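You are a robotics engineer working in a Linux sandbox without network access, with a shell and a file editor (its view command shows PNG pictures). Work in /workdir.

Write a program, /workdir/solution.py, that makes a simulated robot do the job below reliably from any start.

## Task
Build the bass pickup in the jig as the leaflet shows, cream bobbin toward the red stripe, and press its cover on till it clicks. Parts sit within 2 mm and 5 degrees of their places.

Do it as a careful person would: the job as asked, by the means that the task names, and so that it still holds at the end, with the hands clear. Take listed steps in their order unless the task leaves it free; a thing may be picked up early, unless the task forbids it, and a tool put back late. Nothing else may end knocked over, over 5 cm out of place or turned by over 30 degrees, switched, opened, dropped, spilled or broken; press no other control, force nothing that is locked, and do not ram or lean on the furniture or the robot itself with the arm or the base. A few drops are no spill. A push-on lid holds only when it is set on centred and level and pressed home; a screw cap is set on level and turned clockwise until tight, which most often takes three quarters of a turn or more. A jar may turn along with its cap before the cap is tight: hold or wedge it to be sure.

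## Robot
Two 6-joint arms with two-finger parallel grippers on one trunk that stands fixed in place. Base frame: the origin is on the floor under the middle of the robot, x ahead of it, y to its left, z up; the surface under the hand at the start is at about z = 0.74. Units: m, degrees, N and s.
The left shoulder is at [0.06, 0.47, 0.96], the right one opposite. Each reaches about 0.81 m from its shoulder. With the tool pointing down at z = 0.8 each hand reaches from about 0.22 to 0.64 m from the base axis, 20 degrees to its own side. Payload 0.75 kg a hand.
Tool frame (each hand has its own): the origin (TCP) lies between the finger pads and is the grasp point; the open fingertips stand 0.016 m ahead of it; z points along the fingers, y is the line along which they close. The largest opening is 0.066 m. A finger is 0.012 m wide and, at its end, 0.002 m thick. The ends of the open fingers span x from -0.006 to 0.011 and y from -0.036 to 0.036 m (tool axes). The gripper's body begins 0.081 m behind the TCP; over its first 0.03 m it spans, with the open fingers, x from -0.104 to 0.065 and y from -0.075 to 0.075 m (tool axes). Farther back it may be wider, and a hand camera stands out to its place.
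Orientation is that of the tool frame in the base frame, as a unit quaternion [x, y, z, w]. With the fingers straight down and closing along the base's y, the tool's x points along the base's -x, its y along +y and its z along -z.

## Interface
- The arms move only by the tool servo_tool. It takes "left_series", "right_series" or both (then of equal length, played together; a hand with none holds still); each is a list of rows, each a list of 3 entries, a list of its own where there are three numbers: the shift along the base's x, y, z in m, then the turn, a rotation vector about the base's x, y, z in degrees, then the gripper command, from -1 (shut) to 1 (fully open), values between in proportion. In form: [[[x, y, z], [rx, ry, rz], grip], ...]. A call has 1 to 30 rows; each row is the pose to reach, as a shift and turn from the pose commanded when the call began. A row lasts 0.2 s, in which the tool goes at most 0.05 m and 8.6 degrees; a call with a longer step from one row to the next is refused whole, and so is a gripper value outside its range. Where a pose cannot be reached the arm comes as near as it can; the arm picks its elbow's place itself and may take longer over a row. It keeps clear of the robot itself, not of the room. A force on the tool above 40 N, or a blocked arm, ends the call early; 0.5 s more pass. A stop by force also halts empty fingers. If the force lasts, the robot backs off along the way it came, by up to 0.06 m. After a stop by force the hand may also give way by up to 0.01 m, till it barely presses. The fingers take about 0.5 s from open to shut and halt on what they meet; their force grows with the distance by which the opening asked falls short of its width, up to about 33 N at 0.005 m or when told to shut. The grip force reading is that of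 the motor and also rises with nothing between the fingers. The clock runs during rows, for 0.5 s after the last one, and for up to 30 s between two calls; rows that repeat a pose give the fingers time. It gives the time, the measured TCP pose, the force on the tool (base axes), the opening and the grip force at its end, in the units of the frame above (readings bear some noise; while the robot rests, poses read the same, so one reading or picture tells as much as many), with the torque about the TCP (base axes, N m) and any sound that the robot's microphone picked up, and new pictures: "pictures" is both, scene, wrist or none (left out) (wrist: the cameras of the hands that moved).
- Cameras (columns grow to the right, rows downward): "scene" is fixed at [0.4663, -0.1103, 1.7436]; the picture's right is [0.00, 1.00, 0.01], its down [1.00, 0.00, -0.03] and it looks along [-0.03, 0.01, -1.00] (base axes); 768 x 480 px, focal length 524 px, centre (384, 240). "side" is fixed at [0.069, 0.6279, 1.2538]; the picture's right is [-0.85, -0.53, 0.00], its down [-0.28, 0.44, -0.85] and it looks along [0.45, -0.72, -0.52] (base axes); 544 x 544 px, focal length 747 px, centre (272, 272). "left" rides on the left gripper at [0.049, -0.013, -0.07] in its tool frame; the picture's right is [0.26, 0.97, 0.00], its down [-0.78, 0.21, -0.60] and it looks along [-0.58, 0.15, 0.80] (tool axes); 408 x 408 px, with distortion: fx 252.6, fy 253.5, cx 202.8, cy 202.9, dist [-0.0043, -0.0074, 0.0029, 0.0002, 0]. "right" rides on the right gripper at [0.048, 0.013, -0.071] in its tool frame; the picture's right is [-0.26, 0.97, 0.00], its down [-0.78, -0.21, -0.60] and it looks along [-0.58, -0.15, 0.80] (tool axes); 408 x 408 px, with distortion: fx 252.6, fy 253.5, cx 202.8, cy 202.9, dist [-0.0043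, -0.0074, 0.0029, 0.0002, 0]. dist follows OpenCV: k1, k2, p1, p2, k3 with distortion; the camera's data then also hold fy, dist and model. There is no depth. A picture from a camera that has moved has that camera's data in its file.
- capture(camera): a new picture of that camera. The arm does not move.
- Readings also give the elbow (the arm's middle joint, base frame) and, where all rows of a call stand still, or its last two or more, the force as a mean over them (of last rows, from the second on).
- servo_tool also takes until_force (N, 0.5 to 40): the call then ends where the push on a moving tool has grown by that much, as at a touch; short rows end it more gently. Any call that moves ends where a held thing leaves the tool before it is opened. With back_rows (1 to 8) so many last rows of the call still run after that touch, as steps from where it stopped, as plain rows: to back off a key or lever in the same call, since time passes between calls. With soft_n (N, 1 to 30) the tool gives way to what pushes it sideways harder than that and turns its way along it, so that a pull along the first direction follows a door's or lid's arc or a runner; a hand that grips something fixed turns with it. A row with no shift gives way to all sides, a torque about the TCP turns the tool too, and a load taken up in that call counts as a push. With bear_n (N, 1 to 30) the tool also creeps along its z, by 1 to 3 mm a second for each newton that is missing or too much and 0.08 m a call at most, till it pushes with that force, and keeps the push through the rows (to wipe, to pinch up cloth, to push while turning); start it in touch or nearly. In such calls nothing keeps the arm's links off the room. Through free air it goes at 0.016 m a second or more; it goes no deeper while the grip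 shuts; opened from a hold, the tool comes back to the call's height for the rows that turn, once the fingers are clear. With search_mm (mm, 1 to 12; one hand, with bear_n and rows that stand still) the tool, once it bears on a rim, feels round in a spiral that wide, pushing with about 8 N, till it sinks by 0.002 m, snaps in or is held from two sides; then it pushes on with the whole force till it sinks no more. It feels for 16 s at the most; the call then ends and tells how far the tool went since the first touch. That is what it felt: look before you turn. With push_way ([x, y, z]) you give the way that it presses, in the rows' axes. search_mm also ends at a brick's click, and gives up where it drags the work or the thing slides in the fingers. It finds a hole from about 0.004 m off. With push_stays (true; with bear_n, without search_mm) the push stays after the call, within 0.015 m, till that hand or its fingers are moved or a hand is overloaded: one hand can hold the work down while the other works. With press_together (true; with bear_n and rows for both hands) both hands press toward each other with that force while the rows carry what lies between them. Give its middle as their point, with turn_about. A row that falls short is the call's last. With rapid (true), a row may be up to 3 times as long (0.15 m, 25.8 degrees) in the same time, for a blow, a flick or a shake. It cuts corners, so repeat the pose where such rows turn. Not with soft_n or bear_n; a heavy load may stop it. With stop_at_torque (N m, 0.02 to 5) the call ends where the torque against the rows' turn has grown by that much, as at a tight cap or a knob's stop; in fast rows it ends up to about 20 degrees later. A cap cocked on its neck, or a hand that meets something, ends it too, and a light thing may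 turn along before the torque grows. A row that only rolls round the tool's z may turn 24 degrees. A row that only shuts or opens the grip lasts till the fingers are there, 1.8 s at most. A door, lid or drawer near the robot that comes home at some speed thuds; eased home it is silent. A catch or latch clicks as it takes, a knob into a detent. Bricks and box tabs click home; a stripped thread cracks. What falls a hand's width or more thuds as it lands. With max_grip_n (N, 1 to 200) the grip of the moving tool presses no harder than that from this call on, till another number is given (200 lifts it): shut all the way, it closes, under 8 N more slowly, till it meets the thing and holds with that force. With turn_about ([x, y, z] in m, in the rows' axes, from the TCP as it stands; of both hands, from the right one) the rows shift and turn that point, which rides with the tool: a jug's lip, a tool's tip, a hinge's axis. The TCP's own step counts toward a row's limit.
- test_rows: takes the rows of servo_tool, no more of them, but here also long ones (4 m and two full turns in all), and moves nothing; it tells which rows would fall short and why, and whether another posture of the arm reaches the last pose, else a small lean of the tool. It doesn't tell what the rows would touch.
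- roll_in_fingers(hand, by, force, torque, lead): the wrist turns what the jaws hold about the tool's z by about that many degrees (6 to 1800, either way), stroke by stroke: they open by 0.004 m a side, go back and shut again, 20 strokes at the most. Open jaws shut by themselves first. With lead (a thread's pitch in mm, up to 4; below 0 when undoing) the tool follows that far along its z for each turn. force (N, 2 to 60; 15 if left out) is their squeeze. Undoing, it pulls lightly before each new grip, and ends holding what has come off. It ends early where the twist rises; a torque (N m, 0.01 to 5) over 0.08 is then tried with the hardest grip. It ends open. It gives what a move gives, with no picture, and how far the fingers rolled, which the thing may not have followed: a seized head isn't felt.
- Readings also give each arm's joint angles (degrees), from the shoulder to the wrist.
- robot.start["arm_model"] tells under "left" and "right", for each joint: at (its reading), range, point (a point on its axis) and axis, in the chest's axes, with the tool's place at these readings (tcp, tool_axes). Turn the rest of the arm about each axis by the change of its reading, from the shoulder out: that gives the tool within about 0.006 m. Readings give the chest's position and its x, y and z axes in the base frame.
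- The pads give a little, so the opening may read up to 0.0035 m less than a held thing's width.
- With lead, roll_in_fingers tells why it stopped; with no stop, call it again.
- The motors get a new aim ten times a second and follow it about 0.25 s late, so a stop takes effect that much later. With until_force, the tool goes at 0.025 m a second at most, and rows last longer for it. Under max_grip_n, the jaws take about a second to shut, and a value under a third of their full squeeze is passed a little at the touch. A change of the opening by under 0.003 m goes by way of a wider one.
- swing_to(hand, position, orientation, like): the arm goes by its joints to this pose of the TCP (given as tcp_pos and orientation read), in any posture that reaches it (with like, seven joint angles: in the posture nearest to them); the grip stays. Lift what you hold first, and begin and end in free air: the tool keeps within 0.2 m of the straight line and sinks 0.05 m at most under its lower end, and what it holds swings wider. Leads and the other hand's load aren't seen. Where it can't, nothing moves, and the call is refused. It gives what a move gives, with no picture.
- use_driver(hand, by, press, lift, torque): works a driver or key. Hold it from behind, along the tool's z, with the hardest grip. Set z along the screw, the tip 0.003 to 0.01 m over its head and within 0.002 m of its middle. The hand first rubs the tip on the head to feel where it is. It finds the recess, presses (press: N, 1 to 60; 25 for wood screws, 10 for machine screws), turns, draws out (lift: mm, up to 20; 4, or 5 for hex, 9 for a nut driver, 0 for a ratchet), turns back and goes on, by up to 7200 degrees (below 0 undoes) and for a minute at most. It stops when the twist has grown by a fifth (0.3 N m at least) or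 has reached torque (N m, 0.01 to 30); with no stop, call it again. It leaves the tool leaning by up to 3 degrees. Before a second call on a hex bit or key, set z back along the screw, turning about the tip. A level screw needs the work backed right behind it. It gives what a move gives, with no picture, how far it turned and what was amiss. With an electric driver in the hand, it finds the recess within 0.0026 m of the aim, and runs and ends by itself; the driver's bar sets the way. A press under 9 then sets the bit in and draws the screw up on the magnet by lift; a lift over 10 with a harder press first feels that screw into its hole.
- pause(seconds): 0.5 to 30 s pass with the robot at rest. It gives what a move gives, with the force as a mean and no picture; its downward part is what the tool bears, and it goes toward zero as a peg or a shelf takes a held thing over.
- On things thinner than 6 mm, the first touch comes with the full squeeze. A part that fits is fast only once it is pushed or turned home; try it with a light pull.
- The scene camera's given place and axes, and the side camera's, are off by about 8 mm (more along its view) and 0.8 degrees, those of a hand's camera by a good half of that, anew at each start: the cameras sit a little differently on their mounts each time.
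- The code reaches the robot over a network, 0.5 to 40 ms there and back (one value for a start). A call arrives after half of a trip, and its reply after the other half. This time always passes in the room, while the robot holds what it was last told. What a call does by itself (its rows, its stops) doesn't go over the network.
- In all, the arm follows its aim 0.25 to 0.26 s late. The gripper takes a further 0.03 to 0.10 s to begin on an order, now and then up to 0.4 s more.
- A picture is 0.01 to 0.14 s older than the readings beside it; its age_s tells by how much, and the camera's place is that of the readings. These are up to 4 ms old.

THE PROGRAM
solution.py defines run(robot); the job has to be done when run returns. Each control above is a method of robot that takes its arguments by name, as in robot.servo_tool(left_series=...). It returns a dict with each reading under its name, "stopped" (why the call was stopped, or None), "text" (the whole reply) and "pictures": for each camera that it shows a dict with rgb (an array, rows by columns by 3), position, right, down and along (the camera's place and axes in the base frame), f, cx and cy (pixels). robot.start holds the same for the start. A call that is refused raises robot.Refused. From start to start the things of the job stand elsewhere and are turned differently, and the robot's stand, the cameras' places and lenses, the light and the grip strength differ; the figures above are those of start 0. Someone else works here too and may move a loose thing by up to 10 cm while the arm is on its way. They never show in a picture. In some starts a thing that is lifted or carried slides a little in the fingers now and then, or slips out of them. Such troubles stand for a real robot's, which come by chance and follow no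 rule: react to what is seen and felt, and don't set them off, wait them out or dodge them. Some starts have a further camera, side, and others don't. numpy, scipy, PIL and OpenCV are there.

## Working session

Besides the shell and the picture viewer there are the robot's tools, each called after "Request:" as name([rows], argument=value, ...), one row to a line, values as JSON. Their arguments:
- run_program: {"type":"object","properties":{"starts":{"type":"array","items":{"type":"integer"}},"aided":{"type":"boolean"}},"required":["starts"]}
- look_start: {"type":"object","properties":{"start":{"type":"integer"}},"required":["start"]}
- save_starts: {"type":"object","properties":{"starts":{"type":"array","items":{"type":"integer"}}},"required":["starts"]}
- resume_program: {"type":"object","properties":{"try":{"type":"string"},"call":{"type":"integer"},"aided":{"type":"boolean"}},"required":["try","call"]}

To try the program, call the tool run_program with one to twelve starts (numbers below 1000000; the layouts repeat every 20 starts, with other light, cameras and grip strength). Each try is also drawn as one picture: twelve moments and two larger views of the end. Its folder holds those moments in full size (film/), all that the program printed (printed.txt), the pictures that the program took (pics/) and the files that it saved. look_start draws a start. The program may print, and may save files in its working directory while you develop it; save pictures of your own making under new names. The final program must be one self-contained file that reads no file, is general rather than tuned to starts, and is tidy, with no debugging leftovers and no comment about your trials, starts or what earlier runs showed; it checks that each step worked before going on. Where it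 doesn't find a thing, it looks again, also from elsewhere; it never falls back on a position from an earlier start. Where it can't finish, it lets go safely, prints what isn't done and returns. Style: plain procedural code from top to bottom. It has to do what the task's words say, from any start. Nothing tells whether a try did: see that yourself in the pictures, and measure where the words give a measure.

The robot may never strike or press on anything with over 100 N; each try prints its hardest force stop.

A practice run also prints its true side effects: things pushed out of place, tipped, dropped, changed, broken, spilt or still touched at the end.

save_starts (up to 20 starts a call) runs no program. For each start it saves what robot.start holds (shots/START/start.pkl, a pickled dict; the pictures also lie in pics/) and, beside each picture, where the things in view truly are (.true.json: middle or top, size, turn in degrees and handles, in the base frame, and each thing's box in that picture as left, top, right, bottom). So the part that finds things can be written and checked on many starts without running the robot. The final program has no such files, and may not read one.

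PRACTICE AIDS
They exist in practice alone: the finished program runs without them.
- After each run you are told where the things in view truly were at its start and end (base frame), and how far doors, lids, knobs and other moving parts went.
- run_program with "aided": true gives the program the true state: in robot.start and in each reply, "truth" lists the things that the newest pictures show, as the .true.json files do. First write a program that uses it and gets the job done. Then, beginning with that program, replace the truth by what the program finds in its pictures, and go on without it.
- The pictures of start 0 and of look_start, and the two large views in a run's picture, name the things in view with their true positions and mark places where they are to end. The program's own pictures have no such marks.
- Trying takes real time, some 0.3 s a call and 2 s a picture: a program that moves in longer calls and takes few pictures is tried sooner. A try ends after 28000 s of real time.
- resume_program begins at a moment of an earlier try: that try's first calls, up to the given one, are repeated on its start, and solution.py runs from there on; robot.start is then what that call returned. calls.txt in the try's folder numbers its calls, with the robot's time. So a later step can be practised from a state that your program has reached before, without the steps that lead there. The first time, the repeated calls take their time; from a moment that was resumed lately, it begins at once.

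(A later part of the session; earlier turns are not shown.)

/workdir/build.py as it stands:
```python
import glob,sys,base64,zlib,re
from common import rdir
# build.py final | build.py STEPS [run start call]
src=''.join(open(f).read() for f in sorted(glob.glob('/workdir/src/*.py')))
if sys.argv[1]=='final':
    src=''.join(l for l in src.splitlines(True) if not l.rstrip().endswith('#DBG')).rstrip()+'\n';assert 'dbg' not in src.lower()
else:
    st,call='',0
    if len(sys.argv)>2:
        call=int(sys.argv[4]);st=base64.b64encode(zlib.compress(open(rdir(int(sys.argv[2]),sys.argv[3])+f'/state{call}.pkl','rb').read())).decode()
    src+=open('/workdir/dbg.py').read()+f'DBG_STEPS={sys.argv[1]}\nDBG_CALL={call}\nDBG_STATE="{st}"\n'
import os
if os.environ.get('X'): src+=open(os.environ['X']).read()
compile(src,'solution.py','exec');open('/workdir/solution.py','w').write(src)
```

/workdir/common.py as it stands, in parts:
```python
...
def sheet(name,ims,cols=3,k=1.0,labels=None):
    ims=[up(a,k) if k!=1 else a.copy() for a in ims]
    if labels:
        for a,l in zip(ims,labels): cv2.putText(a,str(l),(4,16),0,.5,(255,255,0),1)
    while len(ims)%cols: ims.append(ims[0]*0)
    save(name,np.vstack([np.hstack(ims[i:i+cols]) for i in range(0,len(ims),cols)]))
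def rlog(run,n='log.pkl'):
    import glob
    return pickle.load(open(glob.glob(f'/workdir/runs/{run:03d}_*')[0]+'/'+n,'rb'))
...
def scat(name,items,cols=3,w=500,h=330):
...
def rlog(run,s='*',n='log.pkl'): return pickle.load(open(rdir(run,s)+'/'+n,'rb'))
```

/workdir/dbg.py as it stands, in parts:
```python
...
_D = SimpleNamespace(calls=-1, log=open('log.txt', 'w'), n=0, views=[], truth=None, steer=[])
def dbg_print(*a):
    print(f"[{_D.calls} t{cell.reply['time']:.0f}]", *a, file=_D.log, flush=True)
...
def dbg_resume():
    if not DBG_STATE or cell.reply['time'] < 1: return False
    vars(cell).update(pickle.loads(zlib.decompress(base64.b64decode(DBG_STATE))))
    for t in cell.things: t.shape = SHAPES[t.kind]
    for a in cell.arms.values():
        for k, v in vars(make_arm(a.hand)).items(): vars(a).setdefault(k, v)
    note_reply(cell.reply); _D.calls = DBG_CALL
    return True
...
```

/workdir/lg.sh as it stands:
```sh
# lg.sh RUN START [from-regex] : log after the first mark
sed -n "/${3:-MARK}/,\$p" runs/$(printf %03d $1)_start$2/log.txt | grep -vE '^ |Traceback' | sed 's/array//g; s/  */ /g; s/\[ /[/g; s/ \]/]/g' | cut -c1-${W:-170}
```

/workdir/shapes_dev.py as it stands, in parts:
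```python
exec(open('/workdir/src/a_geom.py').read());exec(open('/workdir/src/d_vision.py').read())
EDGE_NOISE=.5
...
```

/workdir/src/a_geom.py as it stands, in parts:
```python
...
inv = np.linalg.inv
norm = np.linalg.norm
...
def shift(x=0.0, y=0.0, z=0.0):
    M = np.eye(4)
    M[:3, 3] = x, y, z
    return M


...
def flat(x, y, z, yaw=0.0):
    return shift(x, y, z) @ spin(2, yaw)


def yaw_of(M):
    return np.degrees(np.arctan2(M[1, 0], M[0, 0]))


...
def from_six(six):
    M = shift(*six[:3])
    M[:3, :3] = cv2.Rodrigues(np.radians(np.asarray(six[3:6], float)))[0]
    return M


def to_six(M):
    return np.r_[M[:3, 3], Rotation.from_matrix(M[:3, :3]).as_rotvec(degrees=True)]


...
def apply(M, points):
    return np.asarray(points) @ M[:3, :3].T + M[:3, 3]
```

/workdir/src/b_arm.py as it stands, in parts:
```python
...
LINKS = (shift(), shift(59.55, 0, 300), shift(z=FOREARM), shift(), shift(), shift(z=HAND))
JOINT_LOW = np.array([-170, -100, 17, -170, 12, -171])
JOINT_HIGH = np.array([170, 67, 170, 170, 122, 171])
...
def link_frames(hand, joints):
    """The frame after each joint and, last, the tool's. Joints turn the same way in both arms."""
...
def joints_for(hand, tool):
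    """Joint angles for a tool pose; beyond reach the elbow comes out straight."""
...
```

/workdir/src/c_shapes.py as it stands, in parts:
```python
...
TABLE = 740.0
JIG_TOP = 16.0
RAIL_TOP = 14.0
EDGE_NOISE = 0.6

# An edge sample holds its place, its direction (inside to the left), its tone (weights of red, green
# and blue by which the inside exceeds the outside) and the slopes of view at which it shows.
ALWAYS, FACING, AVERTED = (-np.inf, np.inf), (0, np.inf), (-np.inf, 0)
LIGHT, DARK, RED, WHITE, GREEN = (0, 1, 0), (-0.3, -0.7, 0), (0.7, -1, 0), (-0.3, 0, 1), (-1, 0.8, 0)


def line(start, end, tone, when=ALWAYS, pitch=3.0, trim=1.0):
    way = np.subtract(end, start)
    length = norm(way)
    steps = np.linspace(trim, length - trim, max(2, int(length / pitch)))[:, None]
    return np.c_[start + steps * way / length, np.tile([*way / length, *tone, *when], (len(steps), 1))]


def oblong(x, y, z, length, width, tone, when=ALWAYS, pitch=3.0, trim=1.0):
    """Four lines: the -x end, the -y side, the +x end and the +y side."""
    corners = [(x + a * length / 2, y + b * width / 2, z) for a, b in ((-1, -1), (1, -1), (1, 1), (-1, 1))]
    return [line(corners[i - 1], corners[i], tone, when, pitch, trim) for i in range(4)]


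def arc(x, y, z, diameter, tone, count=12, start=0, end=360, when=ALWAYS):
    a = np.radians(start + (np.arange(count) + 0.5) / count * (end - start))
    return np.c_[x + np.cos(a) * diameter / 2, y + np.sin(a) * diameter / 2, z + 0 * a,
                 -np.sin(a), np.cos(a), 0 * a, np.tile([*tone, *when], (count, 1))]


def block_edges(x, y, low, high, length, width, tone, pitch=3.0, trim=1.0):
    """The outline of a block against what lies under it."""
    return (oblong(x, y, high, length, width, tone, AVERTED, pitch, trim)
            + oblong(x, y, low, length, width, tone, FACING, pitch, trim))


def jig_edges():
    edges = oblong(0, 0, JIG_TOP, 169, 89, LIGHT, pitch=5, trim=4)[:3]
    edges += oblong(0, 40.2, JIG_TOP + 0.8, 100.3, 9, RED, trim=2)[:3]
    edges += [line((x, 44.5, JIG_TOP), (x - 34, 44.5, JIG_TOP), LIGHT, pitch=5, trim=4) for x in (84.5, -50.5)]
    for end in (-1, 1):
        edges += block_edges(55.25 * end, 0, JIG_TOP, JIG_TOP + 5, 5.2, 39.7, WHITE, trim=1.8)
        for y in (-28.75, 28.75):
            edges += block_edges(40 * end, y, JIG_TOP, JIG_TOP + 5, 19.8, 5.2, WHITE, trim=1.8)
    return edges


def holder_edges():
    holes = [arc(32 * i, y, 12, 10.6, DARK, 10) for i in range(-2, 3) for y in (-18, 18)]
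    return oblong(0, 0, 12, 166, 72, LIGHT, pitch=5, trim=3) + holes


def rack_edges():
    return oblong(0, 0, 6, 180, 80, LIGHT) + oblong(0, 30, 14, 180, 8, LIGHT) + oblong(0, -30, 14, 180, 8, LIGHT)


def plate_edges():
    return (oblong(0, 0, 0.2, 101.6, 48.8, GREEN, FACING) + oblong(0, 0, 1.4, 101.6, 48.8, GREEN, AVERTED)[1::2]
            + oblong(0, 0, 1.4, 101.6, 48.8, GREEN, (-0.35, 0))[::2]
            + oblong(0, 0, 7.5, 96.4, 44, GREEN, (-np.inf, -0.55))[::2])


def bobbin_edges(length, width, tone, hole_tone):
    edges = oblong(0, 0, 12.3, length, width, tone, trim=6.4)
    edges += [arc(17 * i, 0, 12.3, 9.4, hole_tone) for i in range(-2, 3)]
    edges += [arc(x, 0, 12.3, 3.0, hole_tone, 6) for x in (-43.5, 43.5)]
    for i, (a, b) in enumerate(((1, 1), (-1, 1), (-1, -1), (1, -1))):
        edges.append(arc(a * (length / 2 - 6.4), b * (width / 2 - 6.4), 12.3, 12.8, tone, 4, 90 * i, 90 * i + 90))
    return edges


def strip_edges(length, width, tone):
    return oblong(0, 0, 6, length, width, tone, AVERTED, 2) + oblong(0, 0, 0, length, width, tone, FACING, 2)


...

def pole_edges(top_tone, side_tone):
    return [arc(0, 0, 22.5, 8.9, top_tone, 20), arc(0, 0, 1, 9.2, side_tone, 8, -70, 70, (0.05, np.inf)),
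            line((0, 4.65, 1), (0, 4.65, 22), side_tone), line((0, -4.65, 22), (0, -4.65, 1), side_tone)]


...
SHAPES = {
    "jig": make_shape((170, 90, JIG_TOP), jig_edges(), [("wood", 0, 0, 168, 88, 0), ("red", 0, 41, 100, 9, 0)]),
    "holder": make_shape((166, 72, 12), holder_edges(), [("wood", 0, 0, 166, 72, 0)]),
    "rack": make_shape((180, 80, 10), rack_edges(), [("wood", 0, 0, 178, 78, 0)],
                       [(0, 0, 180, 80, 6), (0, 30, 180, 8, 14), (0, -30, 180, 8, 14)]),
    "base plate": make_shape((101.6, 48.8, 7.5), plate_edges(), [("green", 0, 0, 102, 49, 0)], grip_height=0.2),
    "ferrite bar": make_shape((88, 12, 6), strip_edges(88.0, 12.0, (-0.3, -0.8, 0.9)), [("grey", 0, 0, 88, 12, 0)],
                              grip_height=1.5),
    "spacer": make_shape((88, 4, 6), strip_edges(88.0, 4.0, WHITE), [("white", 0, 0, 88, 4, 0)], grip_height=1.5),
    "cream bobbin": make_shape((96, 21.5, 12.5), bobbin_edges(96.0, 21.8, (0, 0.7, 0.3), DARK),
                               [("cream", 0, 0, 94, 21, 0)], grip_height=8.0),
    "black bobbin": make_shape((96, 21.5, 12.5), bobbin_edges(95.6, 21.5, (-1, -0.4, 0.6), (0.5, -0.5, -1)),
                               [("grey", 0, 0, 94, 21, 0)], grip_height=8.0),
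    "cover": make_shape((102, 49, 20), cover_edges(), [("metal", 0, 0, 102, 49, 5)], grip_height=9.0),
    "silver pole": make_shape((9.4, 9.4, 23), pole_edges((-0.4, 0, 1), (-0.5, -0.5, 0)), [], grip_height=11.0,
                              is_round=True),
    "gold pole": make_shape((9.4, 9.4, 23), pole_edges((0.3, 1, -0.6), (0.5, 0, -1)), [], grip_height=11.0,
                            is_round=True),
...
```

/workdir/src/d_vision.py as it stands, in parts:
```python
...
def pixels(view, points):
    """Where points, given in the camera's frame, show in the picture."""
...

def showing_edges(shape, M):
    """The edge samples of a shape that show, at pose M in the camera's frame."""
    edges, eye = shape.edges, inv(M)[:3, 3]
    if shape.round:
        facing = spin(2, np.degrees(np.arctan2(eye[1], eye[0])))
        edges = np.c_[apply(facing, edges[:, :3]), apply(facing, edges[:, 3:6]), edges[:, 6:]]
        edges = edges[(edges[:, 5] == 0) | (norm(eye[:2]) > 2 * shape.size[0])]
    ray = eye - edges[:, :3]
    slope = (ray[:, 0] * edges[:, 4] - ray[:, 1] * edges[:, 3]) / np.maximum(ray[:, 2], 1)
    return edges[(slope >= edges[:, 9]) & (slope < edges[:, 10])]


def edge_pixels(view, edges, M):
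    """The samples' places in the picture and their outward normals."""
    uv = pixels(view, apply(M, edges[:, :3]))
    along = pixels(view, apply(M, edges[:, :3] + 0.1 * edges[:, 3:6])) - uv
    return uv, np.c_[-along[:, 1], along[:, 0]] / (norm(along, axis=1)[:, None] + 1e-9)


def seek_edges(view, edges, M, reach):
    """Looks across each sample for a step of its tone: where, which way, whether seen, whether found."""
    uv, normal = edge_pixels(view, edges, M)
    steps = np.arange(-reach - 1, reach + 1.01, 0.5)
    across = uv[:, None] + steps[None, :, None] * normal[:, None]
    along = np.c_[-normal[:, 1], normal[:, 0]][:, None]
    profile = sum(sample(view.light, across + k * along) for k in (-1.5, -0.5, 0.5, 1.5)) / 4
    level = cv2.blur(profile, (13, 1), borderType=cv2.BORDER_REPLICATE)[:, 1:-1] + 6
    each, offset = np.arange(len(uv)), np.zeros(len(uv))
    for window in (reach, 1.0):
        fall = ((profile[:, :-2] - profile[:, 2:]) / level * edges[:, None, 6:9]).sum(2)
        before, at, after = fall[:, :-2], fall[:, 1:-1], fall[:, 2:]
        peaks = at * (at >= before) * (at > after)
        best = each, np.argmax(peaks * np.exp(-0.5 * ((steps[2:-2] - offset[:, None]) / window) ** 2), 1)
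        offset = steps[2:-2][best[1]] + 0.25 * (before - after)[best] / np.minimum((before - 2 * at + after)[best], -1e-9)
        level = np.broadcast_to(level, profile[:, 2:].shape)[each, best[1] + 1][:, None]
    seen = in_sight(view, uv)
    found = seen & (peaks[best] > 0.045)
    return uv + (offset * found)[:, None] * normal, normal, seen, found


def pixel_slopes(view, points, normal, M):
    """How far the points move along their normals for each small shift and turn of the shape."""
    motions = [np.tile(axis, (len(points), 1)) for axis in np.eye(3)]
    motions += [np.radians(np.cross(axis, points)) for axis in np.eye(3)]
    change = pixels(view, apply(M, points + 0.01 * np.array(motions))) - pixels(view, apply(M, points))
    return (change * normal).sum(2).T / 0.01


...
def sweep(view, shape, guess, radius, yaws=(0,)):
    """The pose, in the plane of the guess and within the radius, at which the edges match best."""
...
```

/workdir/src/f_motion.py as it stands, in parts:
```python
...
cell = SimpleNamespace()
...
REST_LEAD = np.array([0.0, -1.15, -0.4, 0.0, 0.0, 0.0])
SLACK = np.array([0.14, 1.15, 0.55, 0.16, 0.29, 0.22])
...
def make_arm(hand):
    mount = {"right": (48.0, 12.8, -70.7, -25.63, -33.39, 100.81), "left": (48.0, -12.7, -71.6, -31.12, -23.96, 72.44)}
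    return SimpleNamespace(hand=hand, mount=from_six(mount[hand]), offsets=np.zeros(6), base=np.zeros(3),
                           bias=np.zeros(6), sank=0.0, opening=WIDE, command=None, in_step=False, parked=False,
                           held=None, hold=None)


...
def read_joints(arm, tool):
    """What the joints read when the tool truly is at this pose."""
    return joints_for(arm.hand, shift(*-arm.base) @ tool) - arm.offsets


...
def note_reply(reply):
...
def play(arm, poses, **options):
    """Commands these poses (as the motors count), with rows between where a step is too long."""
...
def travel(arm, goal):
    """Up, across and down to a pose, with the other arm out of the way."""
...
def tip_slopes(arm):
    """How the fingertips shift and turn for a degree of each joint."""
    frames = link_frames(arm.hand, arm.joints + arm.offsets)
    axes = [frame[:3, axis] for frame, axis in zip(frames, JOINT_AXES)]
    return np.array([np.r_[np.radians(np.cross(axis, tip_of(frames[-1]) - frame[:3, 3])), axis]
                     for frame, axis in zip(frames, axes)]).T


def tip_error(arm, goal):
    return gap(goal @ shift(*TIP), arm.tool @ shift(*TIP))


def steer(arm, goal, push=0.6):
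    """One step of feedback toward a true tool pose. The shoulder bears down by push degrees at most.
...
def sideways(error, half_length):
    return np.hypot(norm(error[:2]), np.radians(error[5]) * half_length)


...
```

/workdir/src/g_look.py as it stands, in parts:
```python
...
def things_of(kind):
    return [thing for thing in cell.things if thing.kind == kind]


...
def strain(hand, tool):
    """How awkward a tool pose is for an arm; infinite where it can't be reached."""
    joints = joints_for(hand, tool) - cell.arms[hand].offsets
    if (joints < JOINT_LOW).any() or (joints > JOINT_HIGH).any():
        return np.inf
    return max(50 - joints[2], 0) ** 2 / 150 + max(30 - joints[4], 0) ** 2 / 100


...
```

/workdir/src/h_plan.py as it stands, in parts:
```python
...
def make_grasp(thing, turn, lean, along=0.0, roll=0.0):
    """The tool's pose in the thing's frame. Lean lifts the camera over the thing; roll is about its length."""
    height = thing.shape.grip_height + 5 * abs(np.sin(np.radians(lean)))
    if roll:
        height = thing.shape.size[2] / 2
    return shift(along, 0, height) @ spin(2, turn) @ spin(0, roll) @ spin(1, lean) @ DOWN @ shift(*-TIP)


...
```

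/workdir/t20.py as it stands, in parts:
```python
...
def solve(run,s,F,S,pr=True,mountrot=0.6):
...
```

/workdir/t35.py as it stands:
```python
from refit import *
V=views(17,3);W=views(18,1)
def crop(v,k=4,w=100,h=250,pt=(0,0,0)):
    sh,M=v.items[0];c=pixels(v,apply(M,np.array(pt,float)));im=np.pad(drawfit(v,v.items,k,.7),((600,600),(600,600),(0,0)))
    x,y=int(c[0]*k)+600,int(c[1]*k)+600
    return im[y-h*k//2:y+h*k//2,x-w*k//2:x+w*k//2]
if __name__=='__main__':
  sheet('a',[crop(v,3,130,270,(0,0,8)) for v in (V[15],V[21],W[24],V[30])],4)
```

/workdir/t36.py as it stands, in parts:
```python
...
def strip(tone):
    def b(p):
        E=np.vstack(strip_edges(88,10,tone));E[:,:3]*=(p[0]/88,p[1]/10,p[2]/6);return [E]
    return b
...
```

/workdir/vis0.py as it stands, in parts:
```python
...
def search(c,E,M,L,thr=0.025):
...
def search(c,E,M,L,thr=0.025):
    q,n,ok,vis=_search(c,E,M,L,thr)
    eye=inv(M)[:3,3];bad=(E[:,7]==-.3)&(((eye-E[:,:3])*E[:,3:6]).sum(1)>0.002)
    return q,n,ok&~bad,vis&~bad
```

View /workdir/v/a.png

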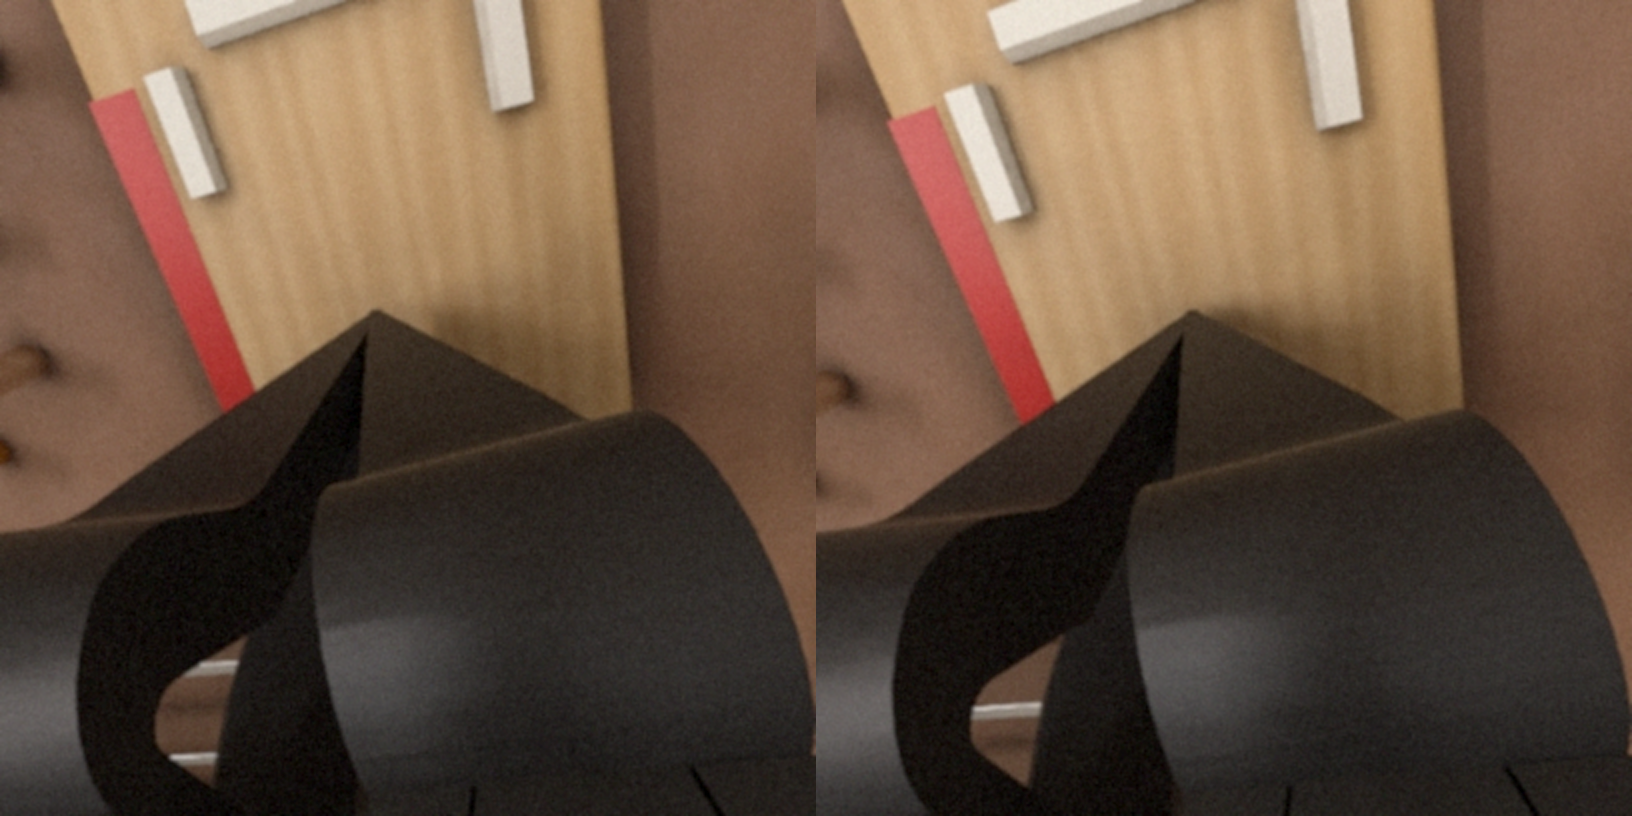

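```bash
cd /workdir && python - <<'E'
def sub(p,*pairs):
    s=open(p).read()
    for a,b in zip(pairs[::2],pairs[1::2]):
        assert s.count(a)==1,(p,a,s.count(a));s=s.replace(a,b)
    open(p,'w').write(s)
open('ed.py','w').write('''import re
def sub(p,*pairs):
    p='/workdir/src/'+p+'.py' if '.' not in p else p
    s=open(p).read()
    for a,b in zip(pairs[::2],pairs[1::2]):
        assert s.count(a)==1,(p,a,s.count(a));s=s.replace(a,b)
    open(p,'w').write(s)
def fn(p,text):
    """replace top-level functions by name (each def in text), else append"""
    p='/workdir/src/'+p+'.py' if '.' not in p else p
    s=open(p).read();last=None
    for part in re.split(r'\\n\\n\\n(?=def )',text.strip('\\n')):
        name=re.match(r'def (\\w+)',part).group(1);m=re.search(r'^def '+name+r'\\(.*?(?=\\n\\n\\n|\\n?\\Z)',s,re.S|re.M)
        if m: s=s[:m.start()]+part+s[m.end():];last=m.start()+len(part)
        elif last: s=s[:last]+'\\n\\n\\n'+part+s[last:];last+=3+len(part)
        else: s=s.rstrip('\\n')+'\\n\\n\\n'+part+'\\n\\n\\n'
    open(p,'w').write(s)
def rm(p,*names):
    p='/workdir/src/'+p+'.py';s=open(p).read()
    for name in names:
        s,n=re.subn(r'^def '+name+r'\\(.*?(\\n\\n\\n|\\Z)','',s,1,re.S|re.M);assert n,name
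    open(p,'w').write(s)
''')
from ed import *
sub('c_shapes','JIG_TOP = 16.0','JIG_TOP = 18.0',
'''# and blue by which the inside exceeds the outside) and the slopes of view at which it shows.''',
'''# and blue by which the inside exceeds the outside), the slopes of view at which it shows, and how
# far rounding and gleam may displace it.''',
'''(-0.3, 0, 1), (-1, 0.8, 0)
''','''(-0.3, 0, 1), (-1, 0.8, 0)
SILVER, GOLD, ANY_TONE = (-1, 0, 1.05), (-0.7, 1.5, -0.7), (0, 0, 0)
''',
'strip_edges(88.0, 12.0, (-0.3, -0.8, 0.9))','strip_edges(87.5, 11.7, (-0.3, -0.8, 0.9))','strip_edges(88.0, 4.0, WHITE)','strip_edges(87.3, 3.15, WHITE)',
'bobbin_edges(96.0, 21.8, (0, 0.7, 0.3), DARK)','bobbin_edges(21.3, (0, 0.7, 0.3), DARK)',
'bobbin_edges(95.6, 21.5, (-1, -0.4, 0.6), (0.5, -0.5, -1))','bobbin_edges(21.45, (-1, -0.1, 0.9), (0.5, -0.5, -1))',
'''pole_edges((-0.4, 0, 1), (-0.5, -0.5, 0)), [], grip_height=11.0,
                              is_round=True)''','''[arc(0, 0, 23.1, 8.7, SILVER, 30)], [], grip_height=11.0,
                              is_round=True)''',
'''pole_edges((0.3, 1, -0.6), (0.5, 0, -1))''','''[arc(0, 0, 23.1, 8.7, GOLD, 30)]''')
rm('c_shapes','pole_edges')
fn('c_shapes','''
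def jig_edges():
    edges = oblong(0, 0, 17, 168.3, 88.7, LIGHT, pitch=5, trim=4)[:3]
    edges += oblong(0, 40.05, JIG_TOP, 99.9, 9, RED, trim=2)[:3]
    edges += [line((x, 44.35, 17), (x - 34, 44.35, 17), LIGHT, pitch=5, trim=4) for x in (84, -50)]
    for end in (-1, 1):
        edges += block_edges(55.2 * end, 0, JIG_TOP, 21.8, 5.25, 39.7, WHITE, trim=1.8)
        for y in (-28.7, 28.7):
            edges += block_edges(39.9 * end, y, JIG_TOP, 21.8, 19.8, 5.3, WHITE, trim=1.8)
    return edges


def plate_edges():
    return (oblong(0, 0, 0, 102, 49.1, GREEN, FACING) + oblong(0, 0, 1.8, 102, 49.1, GREEN, AVERTED)[1::2]
            + oblong(0, 0, 1.8, 102, 49.1, GREEN, (-0.3, 0))[::2]
            + oblong(0, 0, 7.5, 97.9, 44, GREEN, (-np.inf, -0.4))[::2])


def bobbin_edges(width, tone, hole_tone):
    edges = oblong(0, 0, 12.5, 95, width, tone, trim=6)
    edges += [arc(POLE_PITCH * i, 0, 12.5, 9.95, hole_tone) for i in range(-2, 3)]
    edges += [arc(x, 0, 12.5, 3.5, hole_tone, 6) for x in (-43.1, 43.1)]
    for i, (a, b) in enumerate(((1, 1), (-1, 1), (-1, -1), (1, -1))):
        edges.append(arc(41.5 * a, b * (width / 2 - 6), 12.5, 12, tone, 4, 90 * i, 90 * i + 90))
    return edges


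def make_shape(size, edges, patches, solids=None, grip_height=0.0, is_round=False):
    """Patches are (colour, x, y, length, width, rim) as seen from above; solids are (x, y, length, width, height)."""
    edges = np.vstack(edges)
    edges[:, 11] += 0.4 * is_round
    return SimpleNamespace(size=np.array(size, float), edges=edges, patches=patches, round=is_round,
                           solids=solids or [(0, 0, *size)], grip_height=grip_height)
''')
sub('c_shapes','*tone, *when], (len(steps)','*tone, *when, 0.1], (len(steps)','[*tone, *when], (count','[*tone, *when, 0.1], (count','EDGE_NOISE = 0.6\n','POLE_PITCH = 16.85\n')
fn('d_vision','''
def showing_edges(shape, M):
    """The edge samples of a shape that show, at pose M in the camera's frame."""
    edges = shape.edges
    ray = inv(M)[:3, 3] - edges[:, :3]
    slope = (ray[:, 0] * edges[:, 4] - ray[:, 1] * edges[:, 3]) / np.maximum(ray[:, 2], 1)
    return edges[(slope >= edges[:, 9]) & (slope < edges[:, 10])]


def fit(view, shape, guess, doubt, reaches=(6, 4, 2.5, 2.5)):
    """Fits a shape's pose in the camera's frame. Doubt is how far off the guess may be, in its own axes."""
    prior = np.diag(1 / np.square(doubt)) if np.ndim(doubt) == 1 else inv(doubt)
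    six = np.zeros(6)
    result = SimpleNamespace(pose=guess, seen=0, found=0, share=0.0, weight=np.zeros((6, 6)))
    for reach in reaches:
        edges = showing_edges(shape, result.pose)
        spots, normal, seen, found = seek_edges(view, edges, result.pose, reach)
        points, spots, normal = edges[found, :3], spots[found], normal[found]
        slopes = pixel_slopes(view, points, normal, result.pose)
        noise = 0.5 + edges[found, 11] * view.lens["f"] / norm(guess[:3, 3])
        for spread in (reach, reach / 2, reach / 4, reach / 6, reach / 6):
            miss = ((spots - pixels(view, apply(result.pose, points))) * normal).sum(1)
            weighted = slopes.T / (1 + (miss / np.maximum(spread, noise)) ** 2) ** 2 / noise ** 2
            result.weight = weighted @ slopes
            six = six + np.linalg.solve(result.weight + prior, weighted @ miss - prior @ six)
            result.pose = guess @ from_six(six)
        result.seen, result.found = seen.sum(), (abs(miss) < noise + 0.2).sum()
        result.share = result.found / (result.seen + 3)
    return result
''')
sub('d_vision','''        fall = ((profile[:, :-2] - profile[:, 2:]) / level * edges[:, None, 6:9]).sum(2)
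''','''        change, tone = (profile[:, :-2] - profile[:, 2:]) / level, edges[:, None, 6:9]
        fall = np.where(tone.any(2), (change * tone).sum(2), 0.4 * norm(change, axis=2))
''')
sub('b_arm','[-170, -100, 17,','[-170, -100, 27,')
sub('g_look','joints = joints_for(hand, tool) - cell.arms[hand].offsets','joints = read_joints(cell.arms[hand], tool)')
E
cat > t39.py <<'E'
from t35 import *
ims=[]
for VV in (V,W):
  out=''
  for n,v in VV.items():
    k=v.tag[4:];sh=SHAPES[k];P=v.pose@v.items[0][1];z=754 if P[2,3]>747 else 740
    G=flat(P[0,3]+3,P[1,3]-2,z,yaw_of(P)+1)
    m=fit(v,sh,sweep(v,sh,inv(v.pose)@G,12,(-3,0,3)),(4,4,.1,.01,.01,.01) if sh.round else (4,4,1,.3,.3,3),(6,4,3,2.5,2));v.items=[(sh,m.pose)]
    out+=f'{k[:3]} {m.share:.2f} {(v.pose@m.pose)[2,3]-z:+.1f}|'
    if sh.round: ims.append(crop(v,4,60,60,(0,0,20)))
  print(out)
sheet('a',ims,7)
E
rm -f v/a.png; python t39.py
```

```text
bas 0.93 +0.3|bas 0.94 +0.3|bas 0.95 +0.4|bas 0.96 +0.2|bas 0.97 -0.3|bas 0.97 -0.2|fer 0.86 +0.2|fer 0.85 +0.1|fer 0.86 +0.0|fer 0.92 +0.2|fer 0.95 +0.1|fer 0.95 +0.2|spa 0.97 +0.2|spa 0.97 -0.1|spa 0.97 -0.1|spa 0.97 -0.2|spa 0.97 -0.2|spa 0.97 -0.2|bla 0.89 +0.1|bla 0.89 -0.0|bla 0.84 -0.5|bla 0.81 +0.1|bla 0.84 -0.3|bla 0.81 -0.4|cre 0.98 -0.0|cre 0.97 -0.1|cre 0.97 -0.2|cre 0.98 +0.1|cre 0.98 -0.1|cre 0.98 -0.1|cov 0.98 -0.1|cov 0.98 -0.2|cov 0.98 +0.1|cov 0.98 -0.2|cov 0.98 -0.2|cov 0.98 -0.2|sil 0.91 -0.0|sil 0.91 +0.0|sil 0.52 -0.0|sil 0.55 -0.0|
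bas 0.94 +0.3|bas 0.97 +0.1|bas 0.93 +0.2|bas 0.96 +0.6|bas 0.93 -0.2|bas 0.96 -0.3|fer 0.75 +0.1|fer 0.71 -0.4|fer 0.68 -0.6|fer 0.71 -0.1|fer 0.69 -0.2|fer 0.70 -0.5|spa 0.97 -0.6|spa 0.97 -0.8|spa 0.56 -0.7|spa 0.97 -0.4|spa 0.97 -0.6|spa 0.84 -0.8|bla 0.98 +0.3|bla 0.95 -0.1|bla 0.87 -0.3|bla 0.85 +0.5|bla 0.83 +0.2|bla 0.84 +0.0|cre 0.98 +0.0|cre 0.98 -0.2|cre 0.98 -0.2|cre 0.98 +0.1|cre 0.98 -0.1|cre 0.98 -0.2|cov 0.98 +0.1|cov 0.98 +0.0|cov 0.98 +0.1|cov 0.98 +0.0|cov 0.98 +0.1|cov 0.98 +0.0|sil 0.67 -0.0|sil 0.76 -0.0|sil 0.79 -0.0|sil 0.58 -0.0|sil 0.52 -0.0|sil 0.52 -0.0|gol 0.45 +0.0|gol 0.45 +0.0|gol 0.79 +0.0|gol 0.82 -0.0|
```

View /workdir/v/a.png

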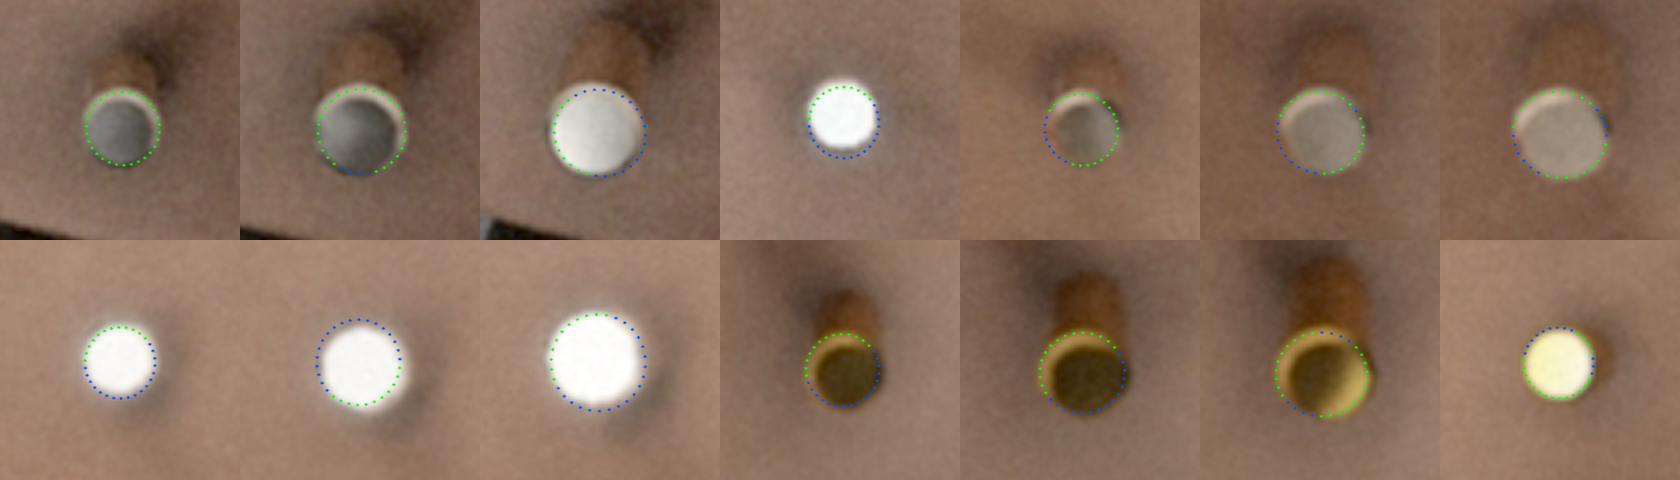

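```bash
cd /workdir && cat > t39.py <<'E'
from t35 import *
ims=[]
R=make_shape((9.5,9.5,23.5),[arc(0,0,23.5,7.7,ANY_TONE,30),arc(0,0,22.7,9.4,ANY_TONE,18)],[])
for VV in (V,W):
  out=''
  for n,v in VV.items():
    k=v.tag[4:];sh=SHAPES[k];P=v.pose@v.items[0][1];z=754 if P[2,3]>747 else 740
    if not sh.round: continue
    G=flat(P[0,3]+3,P[1,3]-2,z,yaw_of(P)+1)
    m=fit(v,sh,sweep(v,sh,inv(v.pose)@G,12),(4,4,.1,.01,.01,.01),(6,6))
    m2=max((fit(v,R,m.pose@shift(x,y),(1,1,.1,.01,.01,.01),(2,1.5,1.5)) for x in(-.6,0,.6) for y in (-.6,0,.6)),key=lambda m:m.weight[0,0]+m.weight[1,1])
    v.items=[(R,m2.pose)]
    out+=f'{k[:3]} {m.share:.2f} {m2.share:.2f} {to_six(inv(m.pose)@m2.pose)[:2]} {(v.pose@m2.pose)[:2,3]}\n'
    if sh.round: ims.append(crop(v,4,60,60,(0,0,20)))
  print(out)
sheet('a',ims,7)
E
rm -f v/a.png; python t39.py
```

```text
sil 0.91 0.78 [-0.31  0.15] [281.52  51.3 ]
sil 0.91 0.76 [-0.22  0.2 ] [281.79  51.39]
sil 0.70 0.59 [0.05 0.39] [281.86  51.57]
sil 0.79 0.57 [0.36 0.06] [280.87  51.25]

sil 0.67 0.65 [-0.47  0.49] [375.66 -35.36]
sil 0.76 0.69 [-0.26  0.5 ] [375.66 -35.52]
sil 0.82 0.67 [-0.15  0.47] [375.59 -35.75]
sil 0.85 0.55 [0.2  0.45] [376.6 -34.9]
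sil 0.91 0.57 [0.1  0.17] [376.34 -35.25]
sil 0.64 0.57 [-0.31  0.14] [376.46 -34.85]
gol 0.45 0.71 [-0.7   0.53] [289.03  21.56]
gol 0.45 0.75 [-0.6   0.43] [289.21  21.35]
gol 0.79 0.82 [-0.59  0.12] [289.27  21.34]
gol 0.91 0.59 [-0.02 -0.03] [288.83  22.22]
```

View /workdir/v/a.png

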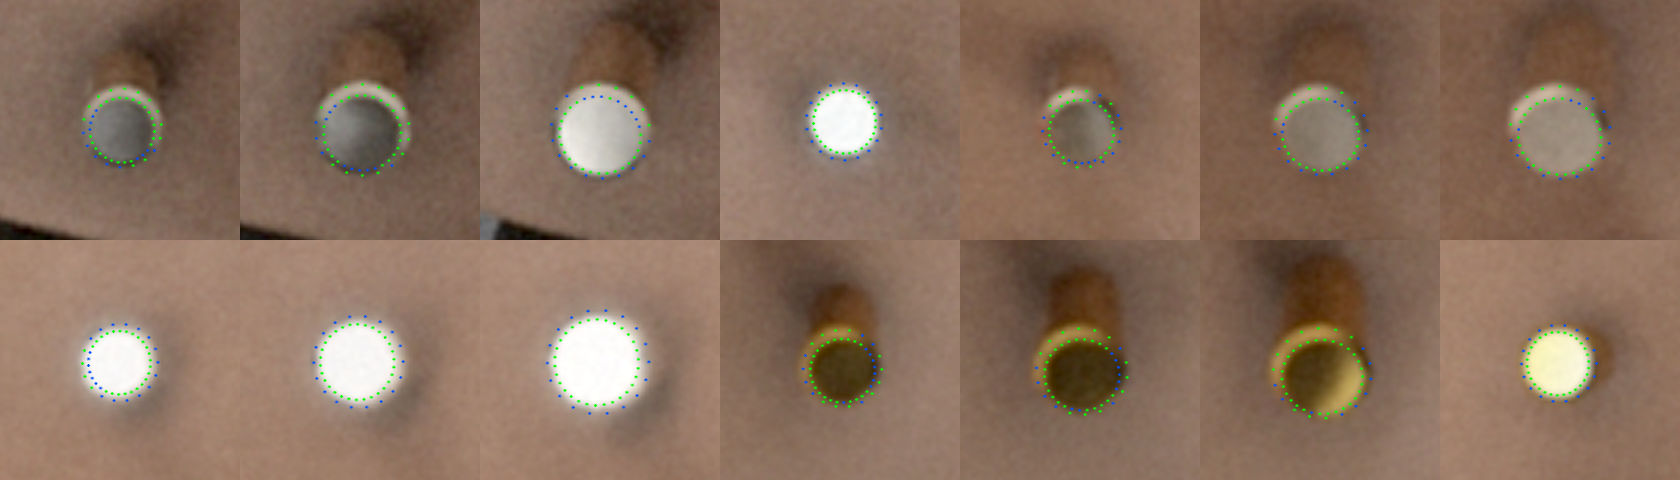

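```bash
cd /workdir && cat > x_steer.py <<'E'

def steer2(arm, goal, a, b, c, d0, soft):
    step = read_joints(arm, goal) - arm.joints
    active = np.array([True, not -0.15 < step[1] < 0.1, abs(step[2]) > 0.35, True, True, True])
    weights = np.array([1, 1, 0.3, 0.5, 0.5, 0.7])
    slopes, error = tip_slopes(arm) * weights[:, None] * active, tip_error(arm, goal) * weights
    step = b*np.linalg.solve(slopes.T @ slopes + np.diag([d0,.01,.01,.01,.01,.01]), slopes.T @ error)
    lead = REST_LEAD + arm.bias + SLACK * np.clip(step / soft, -1, 1)*np.array([a,1,1,a,a,a]) + step
    lead[1] = lead[1] + 0.3 * (not active[1])
    before = arm.joints
    play(arm, [link_frames(arm.hand, before + lead)[-1]])
    arm.bias = np.clip(arm.bias + c * np.clip(before + step - arm.joints, -0.3, 0.3), -1.0, 1.0)
    _D.steer.append((lead,before,arm.joints,tip_error(arm, goal),cell.reply['time']))
    return tip_error(arm, goal)
def _run(robot):
    vars(cell).update(robot=robot, arms={hand: make_arm(hand) for hand in ("left", "right")})
    note_reply(robot.start); assert dbg_resume()
    arm=cell.arms['right'];rng=np.random.default_rng(0)
    G=shift(z=50)@things_of('jig')[0].pose@make_grasp(things_of('ferrite bar')[0],0,18)
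    if strain('right',G)==np.inf: G=shift(z=50)@things_of('jig')[0].pose@make_grasp(things_of('ferrite bar')[0],180,18)
    travel(arm,G)
    for rep in range(3):
      for var in [(1,1,.6,.01,.08),(1,1,.2,.01,.15),(.7,.7,.3,.01,.15),(.7,.7,.3,30,.15),(.5,.7,.5,30,.2),(.3,.5,.8,30,.2),(1,.6,.3,30,.3)]:
        goal=shift(*rng.normal(size=2))@G
        E=np.array([steer2(arm,goal,*var) for _ in range(25)])
        dbg_print('V',var,np.sqrt((E[3:]**2).mean(0)),(np.array([sideways(e,44) for e in E])<.3).mean())
E
X=x_steer.py python build.py 0 16 3 87
```

```text
(no output)
```

Request:
resume_program(try="016_start3", call=87)

```text
start 3: the program ran to its end; ended at 548 s after 527 calls; force stops 0; side effects: none; picture: runs/019_start3/film.png
truly, at the start (base frame, m): pickup base plate middle [0.395, -0.305, 0.762], turned -81.0 degrees; ferrite bar middle [0.456, -0.295, 0.757], turned -81.0 degrees; spacer strip middle [0.491, -0.29, 0.757], turned -81.0 degrees; spacer strip middle [0.522, -0.285, 0.757], turned -81.0 degrees; cream bobbin middle [0.471, 0.057, 0.746], turned -16.0 degrees; gold pole piece middle [0.568, 0.022, 0.752], turned -80.0 degrees; gold pole piece middle [0.29, -0.12, 0.752], turned -165.0 degrees; gold pole piece middle [0.446, 0.183, 0.752], turned 165.0 degrees; gold pole piece middle [0.305, -0.04, 0.752], turned -30.0 degrees; gold pole piece middle [0.439, 0.105, 0.752], turned -60.0 degrees; black bobbin middle [0.549, 0.211, 0.746], turned 44.0 degrees; silver pole piece middle [0.564, 0.116, 0.752], turned -106.0 degrees; silver pole piece middle [0.296, 0.152, 0.752], turned -92.0 degrees; silver pole piece middle [0.45, 0.21, 0.752], turned 36.0 degrees; silver pole piece middle [0.282, 0.049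, 0.752], turned -101.0 degrees; silver pole piece middle [0.369, -0.041, 0.752], turned 35.0 degrees
truly, at the end (base frame, m): pickup base plate middle [0.395, -0.305, 0.762], turned -81.0 degrees; ferrite bar middle [0.456, -0.295, 0.757], turned -81.0 degrees; spacer strip middle [0.491, -0.29, 0.757], turned -81.0 degrees; spacer strip middle [0.522, -0.285, 0.757], turned -81.0 degrees; cream bobbin middle [0.471, 0.057, 0.746], turned -16.0 degrees; gold pole piece middle [0.568, 0.022, 0.752], turned -80.0 degrees; gold pole piece middle [0.29, -0.12, 0.752], turned -165.0 degrees; gold pole piece middle [0.446, 0.183, 0.752], turned 165.0 degrees; gold pole piece middle [0.305, -0.04, 0.752], turned -30.0 degrees; gold pole piece middle [0.439, 0.105, 0.752], turned -60.0 degrees; black bobbin middle [0.549, 0.211, 0.746], turned 44.0 degrees; silver pole piece middle [0.564, 0.116, 0.752], turned -106.0 degrees; silver pole piece middle [0.296, 0.152, 0.752], turned -92.0 degrees; silver pole piece middle [0.45, 0.21, 0.752], turned 36.0 degrees; silver pole piece middle [0.282, 0.049, 0.752], turned -101.0 degrees; silver pole piece middle [0.369, -0.041, 0.752], turned 35.0 degrees
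```

```bash
cd /workdir && W=260 ./lg.sh 19 3 V | cut -d' ' -f3- | sort; rm -f v/a.png; python - <<'E'
from common import *
S=rlog(19,3,'steer.pkl');L=np.array([s[0] for s in S]);dq=np.array([s[2]-s[1] for s in S])
scat('a',[(f'q{j}',[(L[abs(dq[:,j])<.8,j],dq[abs(dq[:,j])<.8,j])]) for j in range(6)])
E
```

```text
MARK end
V (0.3, 0.5, 0.8, 30, 0.2) [0.38 0.53 1.03 0.29 0.15 0.19] 0.0
V (0.3, 0.5, 0.8, 30, 0.2) [0.47 0.41 1.27 0.15 0.29 0.21] 0.08
V (0.3, 0.5, 0.8, 30, 0.2) [0.5 0.66 1.26 0.31 0.17 0.09] 0.2
V (0.5, 0.7, 0.5, 30, 0.2) [0.41 0.46 0.93 0.12 0.15 0.07] 0.12
V (0.5, 0.7, 0.5, 30, 0.2) [0.53 0.61 0.81 0.22 0.15 0.12] 0.24
V (0.5, 0.7, 0.5, 30, 0.2) [0.56 0.51 1.42 0.18 0.21 0.13] 0.08
V (0.7, 0.7, 0.3, 0.01, 0.15) [0.34 0.42 0.56 0.16 0.17 0.16] 0.36
V (0.7, 0.7, 0.3, 0.01, 0.15) [0.5 0.53 0.29 0.15 0.09 0.17] 0.08
V (0.7, 0.7, 0.3, 0.01, 0.15) [0.51 0.58 0.73 0.17 0.23 0.11] 0.04
V (0.7, 0.7, 0.3, 30, 0.15) [0.26 0.35 0.14 0.18 0.31 0.08] 0.44
V (0.7, 0.7, 0.3, 30, 0.15) [0.46 0.35 0.17 0.13 0.15 0.16] 0.24
V (0.7, 0.7, 0.3, 30, 0.15) [0.72 0.57 0.91 0.19 0.24 0.16] 0.28
V (1, 0.6, 0.3, 30, 0.3) [0.54 0.32 0.91 0.37 0.46 0.09] 0.04
V (1, 0.6, 0.3, 30, 0.3) [0.63 0.58 1.75 0.25 0.31 0.18] 0.04
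V (1, 0.6, 0.3, 30, 0.3) [0.81 0.67 2.66 0.18 0.19 0.18] 0.0
V (1, 1, 0.2, 0.01, 0.15) [0.38 0.39 0.58 0.18 0.16 0.13] 0.32
V (1, 1, 0.2, 0.01, 0.15) [0.7 0.52 0.73 0.13 0.14 0.18] 0.16
V (1, 1, 0.2, 0.01, 0.15) [0.82 0.61 0.38 0.17 0.25 0.18] 0.04
V (1, 1, 0.6, 0.01, 0.08) [0.39 0.49 0.69 0.26 0.15 0.12] 0.36
V (1, 1, 0.6, 0.01, 0.08) [0.5 0.45 0.81 0.28 0.12 0.2] 0.12
V (1, 1, 0.6, 0.01, 0.08) [0.61 0.47 0.68 0.28 0.18 0.21] 0.28
```

View /workdir/v/a.png

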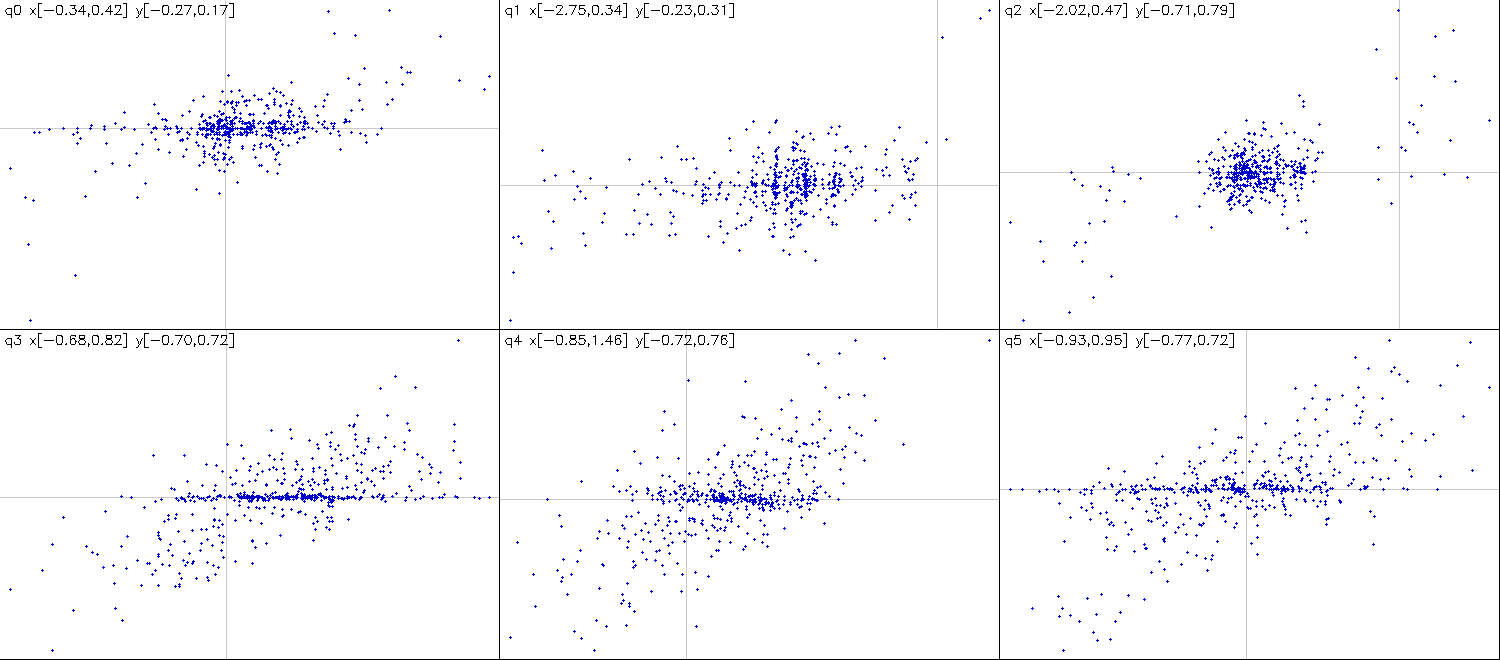

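```bash
cd /workdir && rm -f v/a.png; python - <<'E'
from common import *
S=rlog(19,3,'steer.pkl');L=np.array([s[0] for s in S]);dq=np.array([s[2]-s[1] for s in S]);t=np.array([s[4] for s in S])
it=[]
for j,sl,th in((0,.14,.05),(3,.16,.1),(4,.29,.15),(5,.22,.1)):
    ok=abs(dq[:,j])>th;w=dq[:,j]-L[:,j]+sl*np.sign(dq[:,j]);p=dq[:,j]>0
    sel=t<t[0]+170
    it.append((f'q{j}',[(t[ok&p&sel],w[ok&p&sel]),(t[ok&~p&sel],w[ok&~p&sel])]))
    w=np.where(ok,w,np.nan);w-=np.nanmean(w)
    print(j,np.nanstd(w).round(2),[round(np.nanmean(w[k:]*w[:-k])/np.nanvar(w),2) for k in range(1,16)])
scat('a',it,1,1400,170)
E
```

```text
0 0.14 [np.float64(-0.16), np.float64(0.2), np.float64(0.33), np.float64(-0.11), np.float64(0.04), np.float64(-0.66), np.float64(0.63), np.float64(0.09), np.float64(-0.58), np.float64(-0.3), np.float64(-1.05), np.float64(0.15), np.float64(-0.35), np.float64(0.37), np.float64(0.78)]
3 0.25 [np.float64(-0.23), np.float64(-0.07), np.float64(0.03), np.float64(0.08), np.float64(-0.07), np.float64(-0.05), np.float64(-0.03), np.float64(0.06), np.float64(-0.09), np.float64(0.0), np.float64(-0.2), np.float64(0.1), np.float64(-0.11), np.float64(-0.11), np.float64(0.12)]
4 0.38 [np.float64(-0.12), np.float64(-0.07), np.float64(0.19), np.float64(0.05), np.float64(0.14), np.float64(0.1), np.float64(0.1), np.float64(0.15), np.float64(0.07), np.float64(0.06), np.float64(0.04), np.float64(-0.01), np.float64(-0.05), np.float64(0.03), np.float64(-0.0)]
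5 0.33 [np.float64(-0.16), np.float64(0.04), np.float64(-0.06), np.float64(-0.08), np.float64(-0.06), np.float64(-0.11), np.float64(-0.05), np.float64(0.07), np.float64(-0.05), np.float64(0.09), np.float64(-0.01), np.float64(-0.01), np.float64(0.11), np.float64(-0.13), np.float64(0.05)]
```

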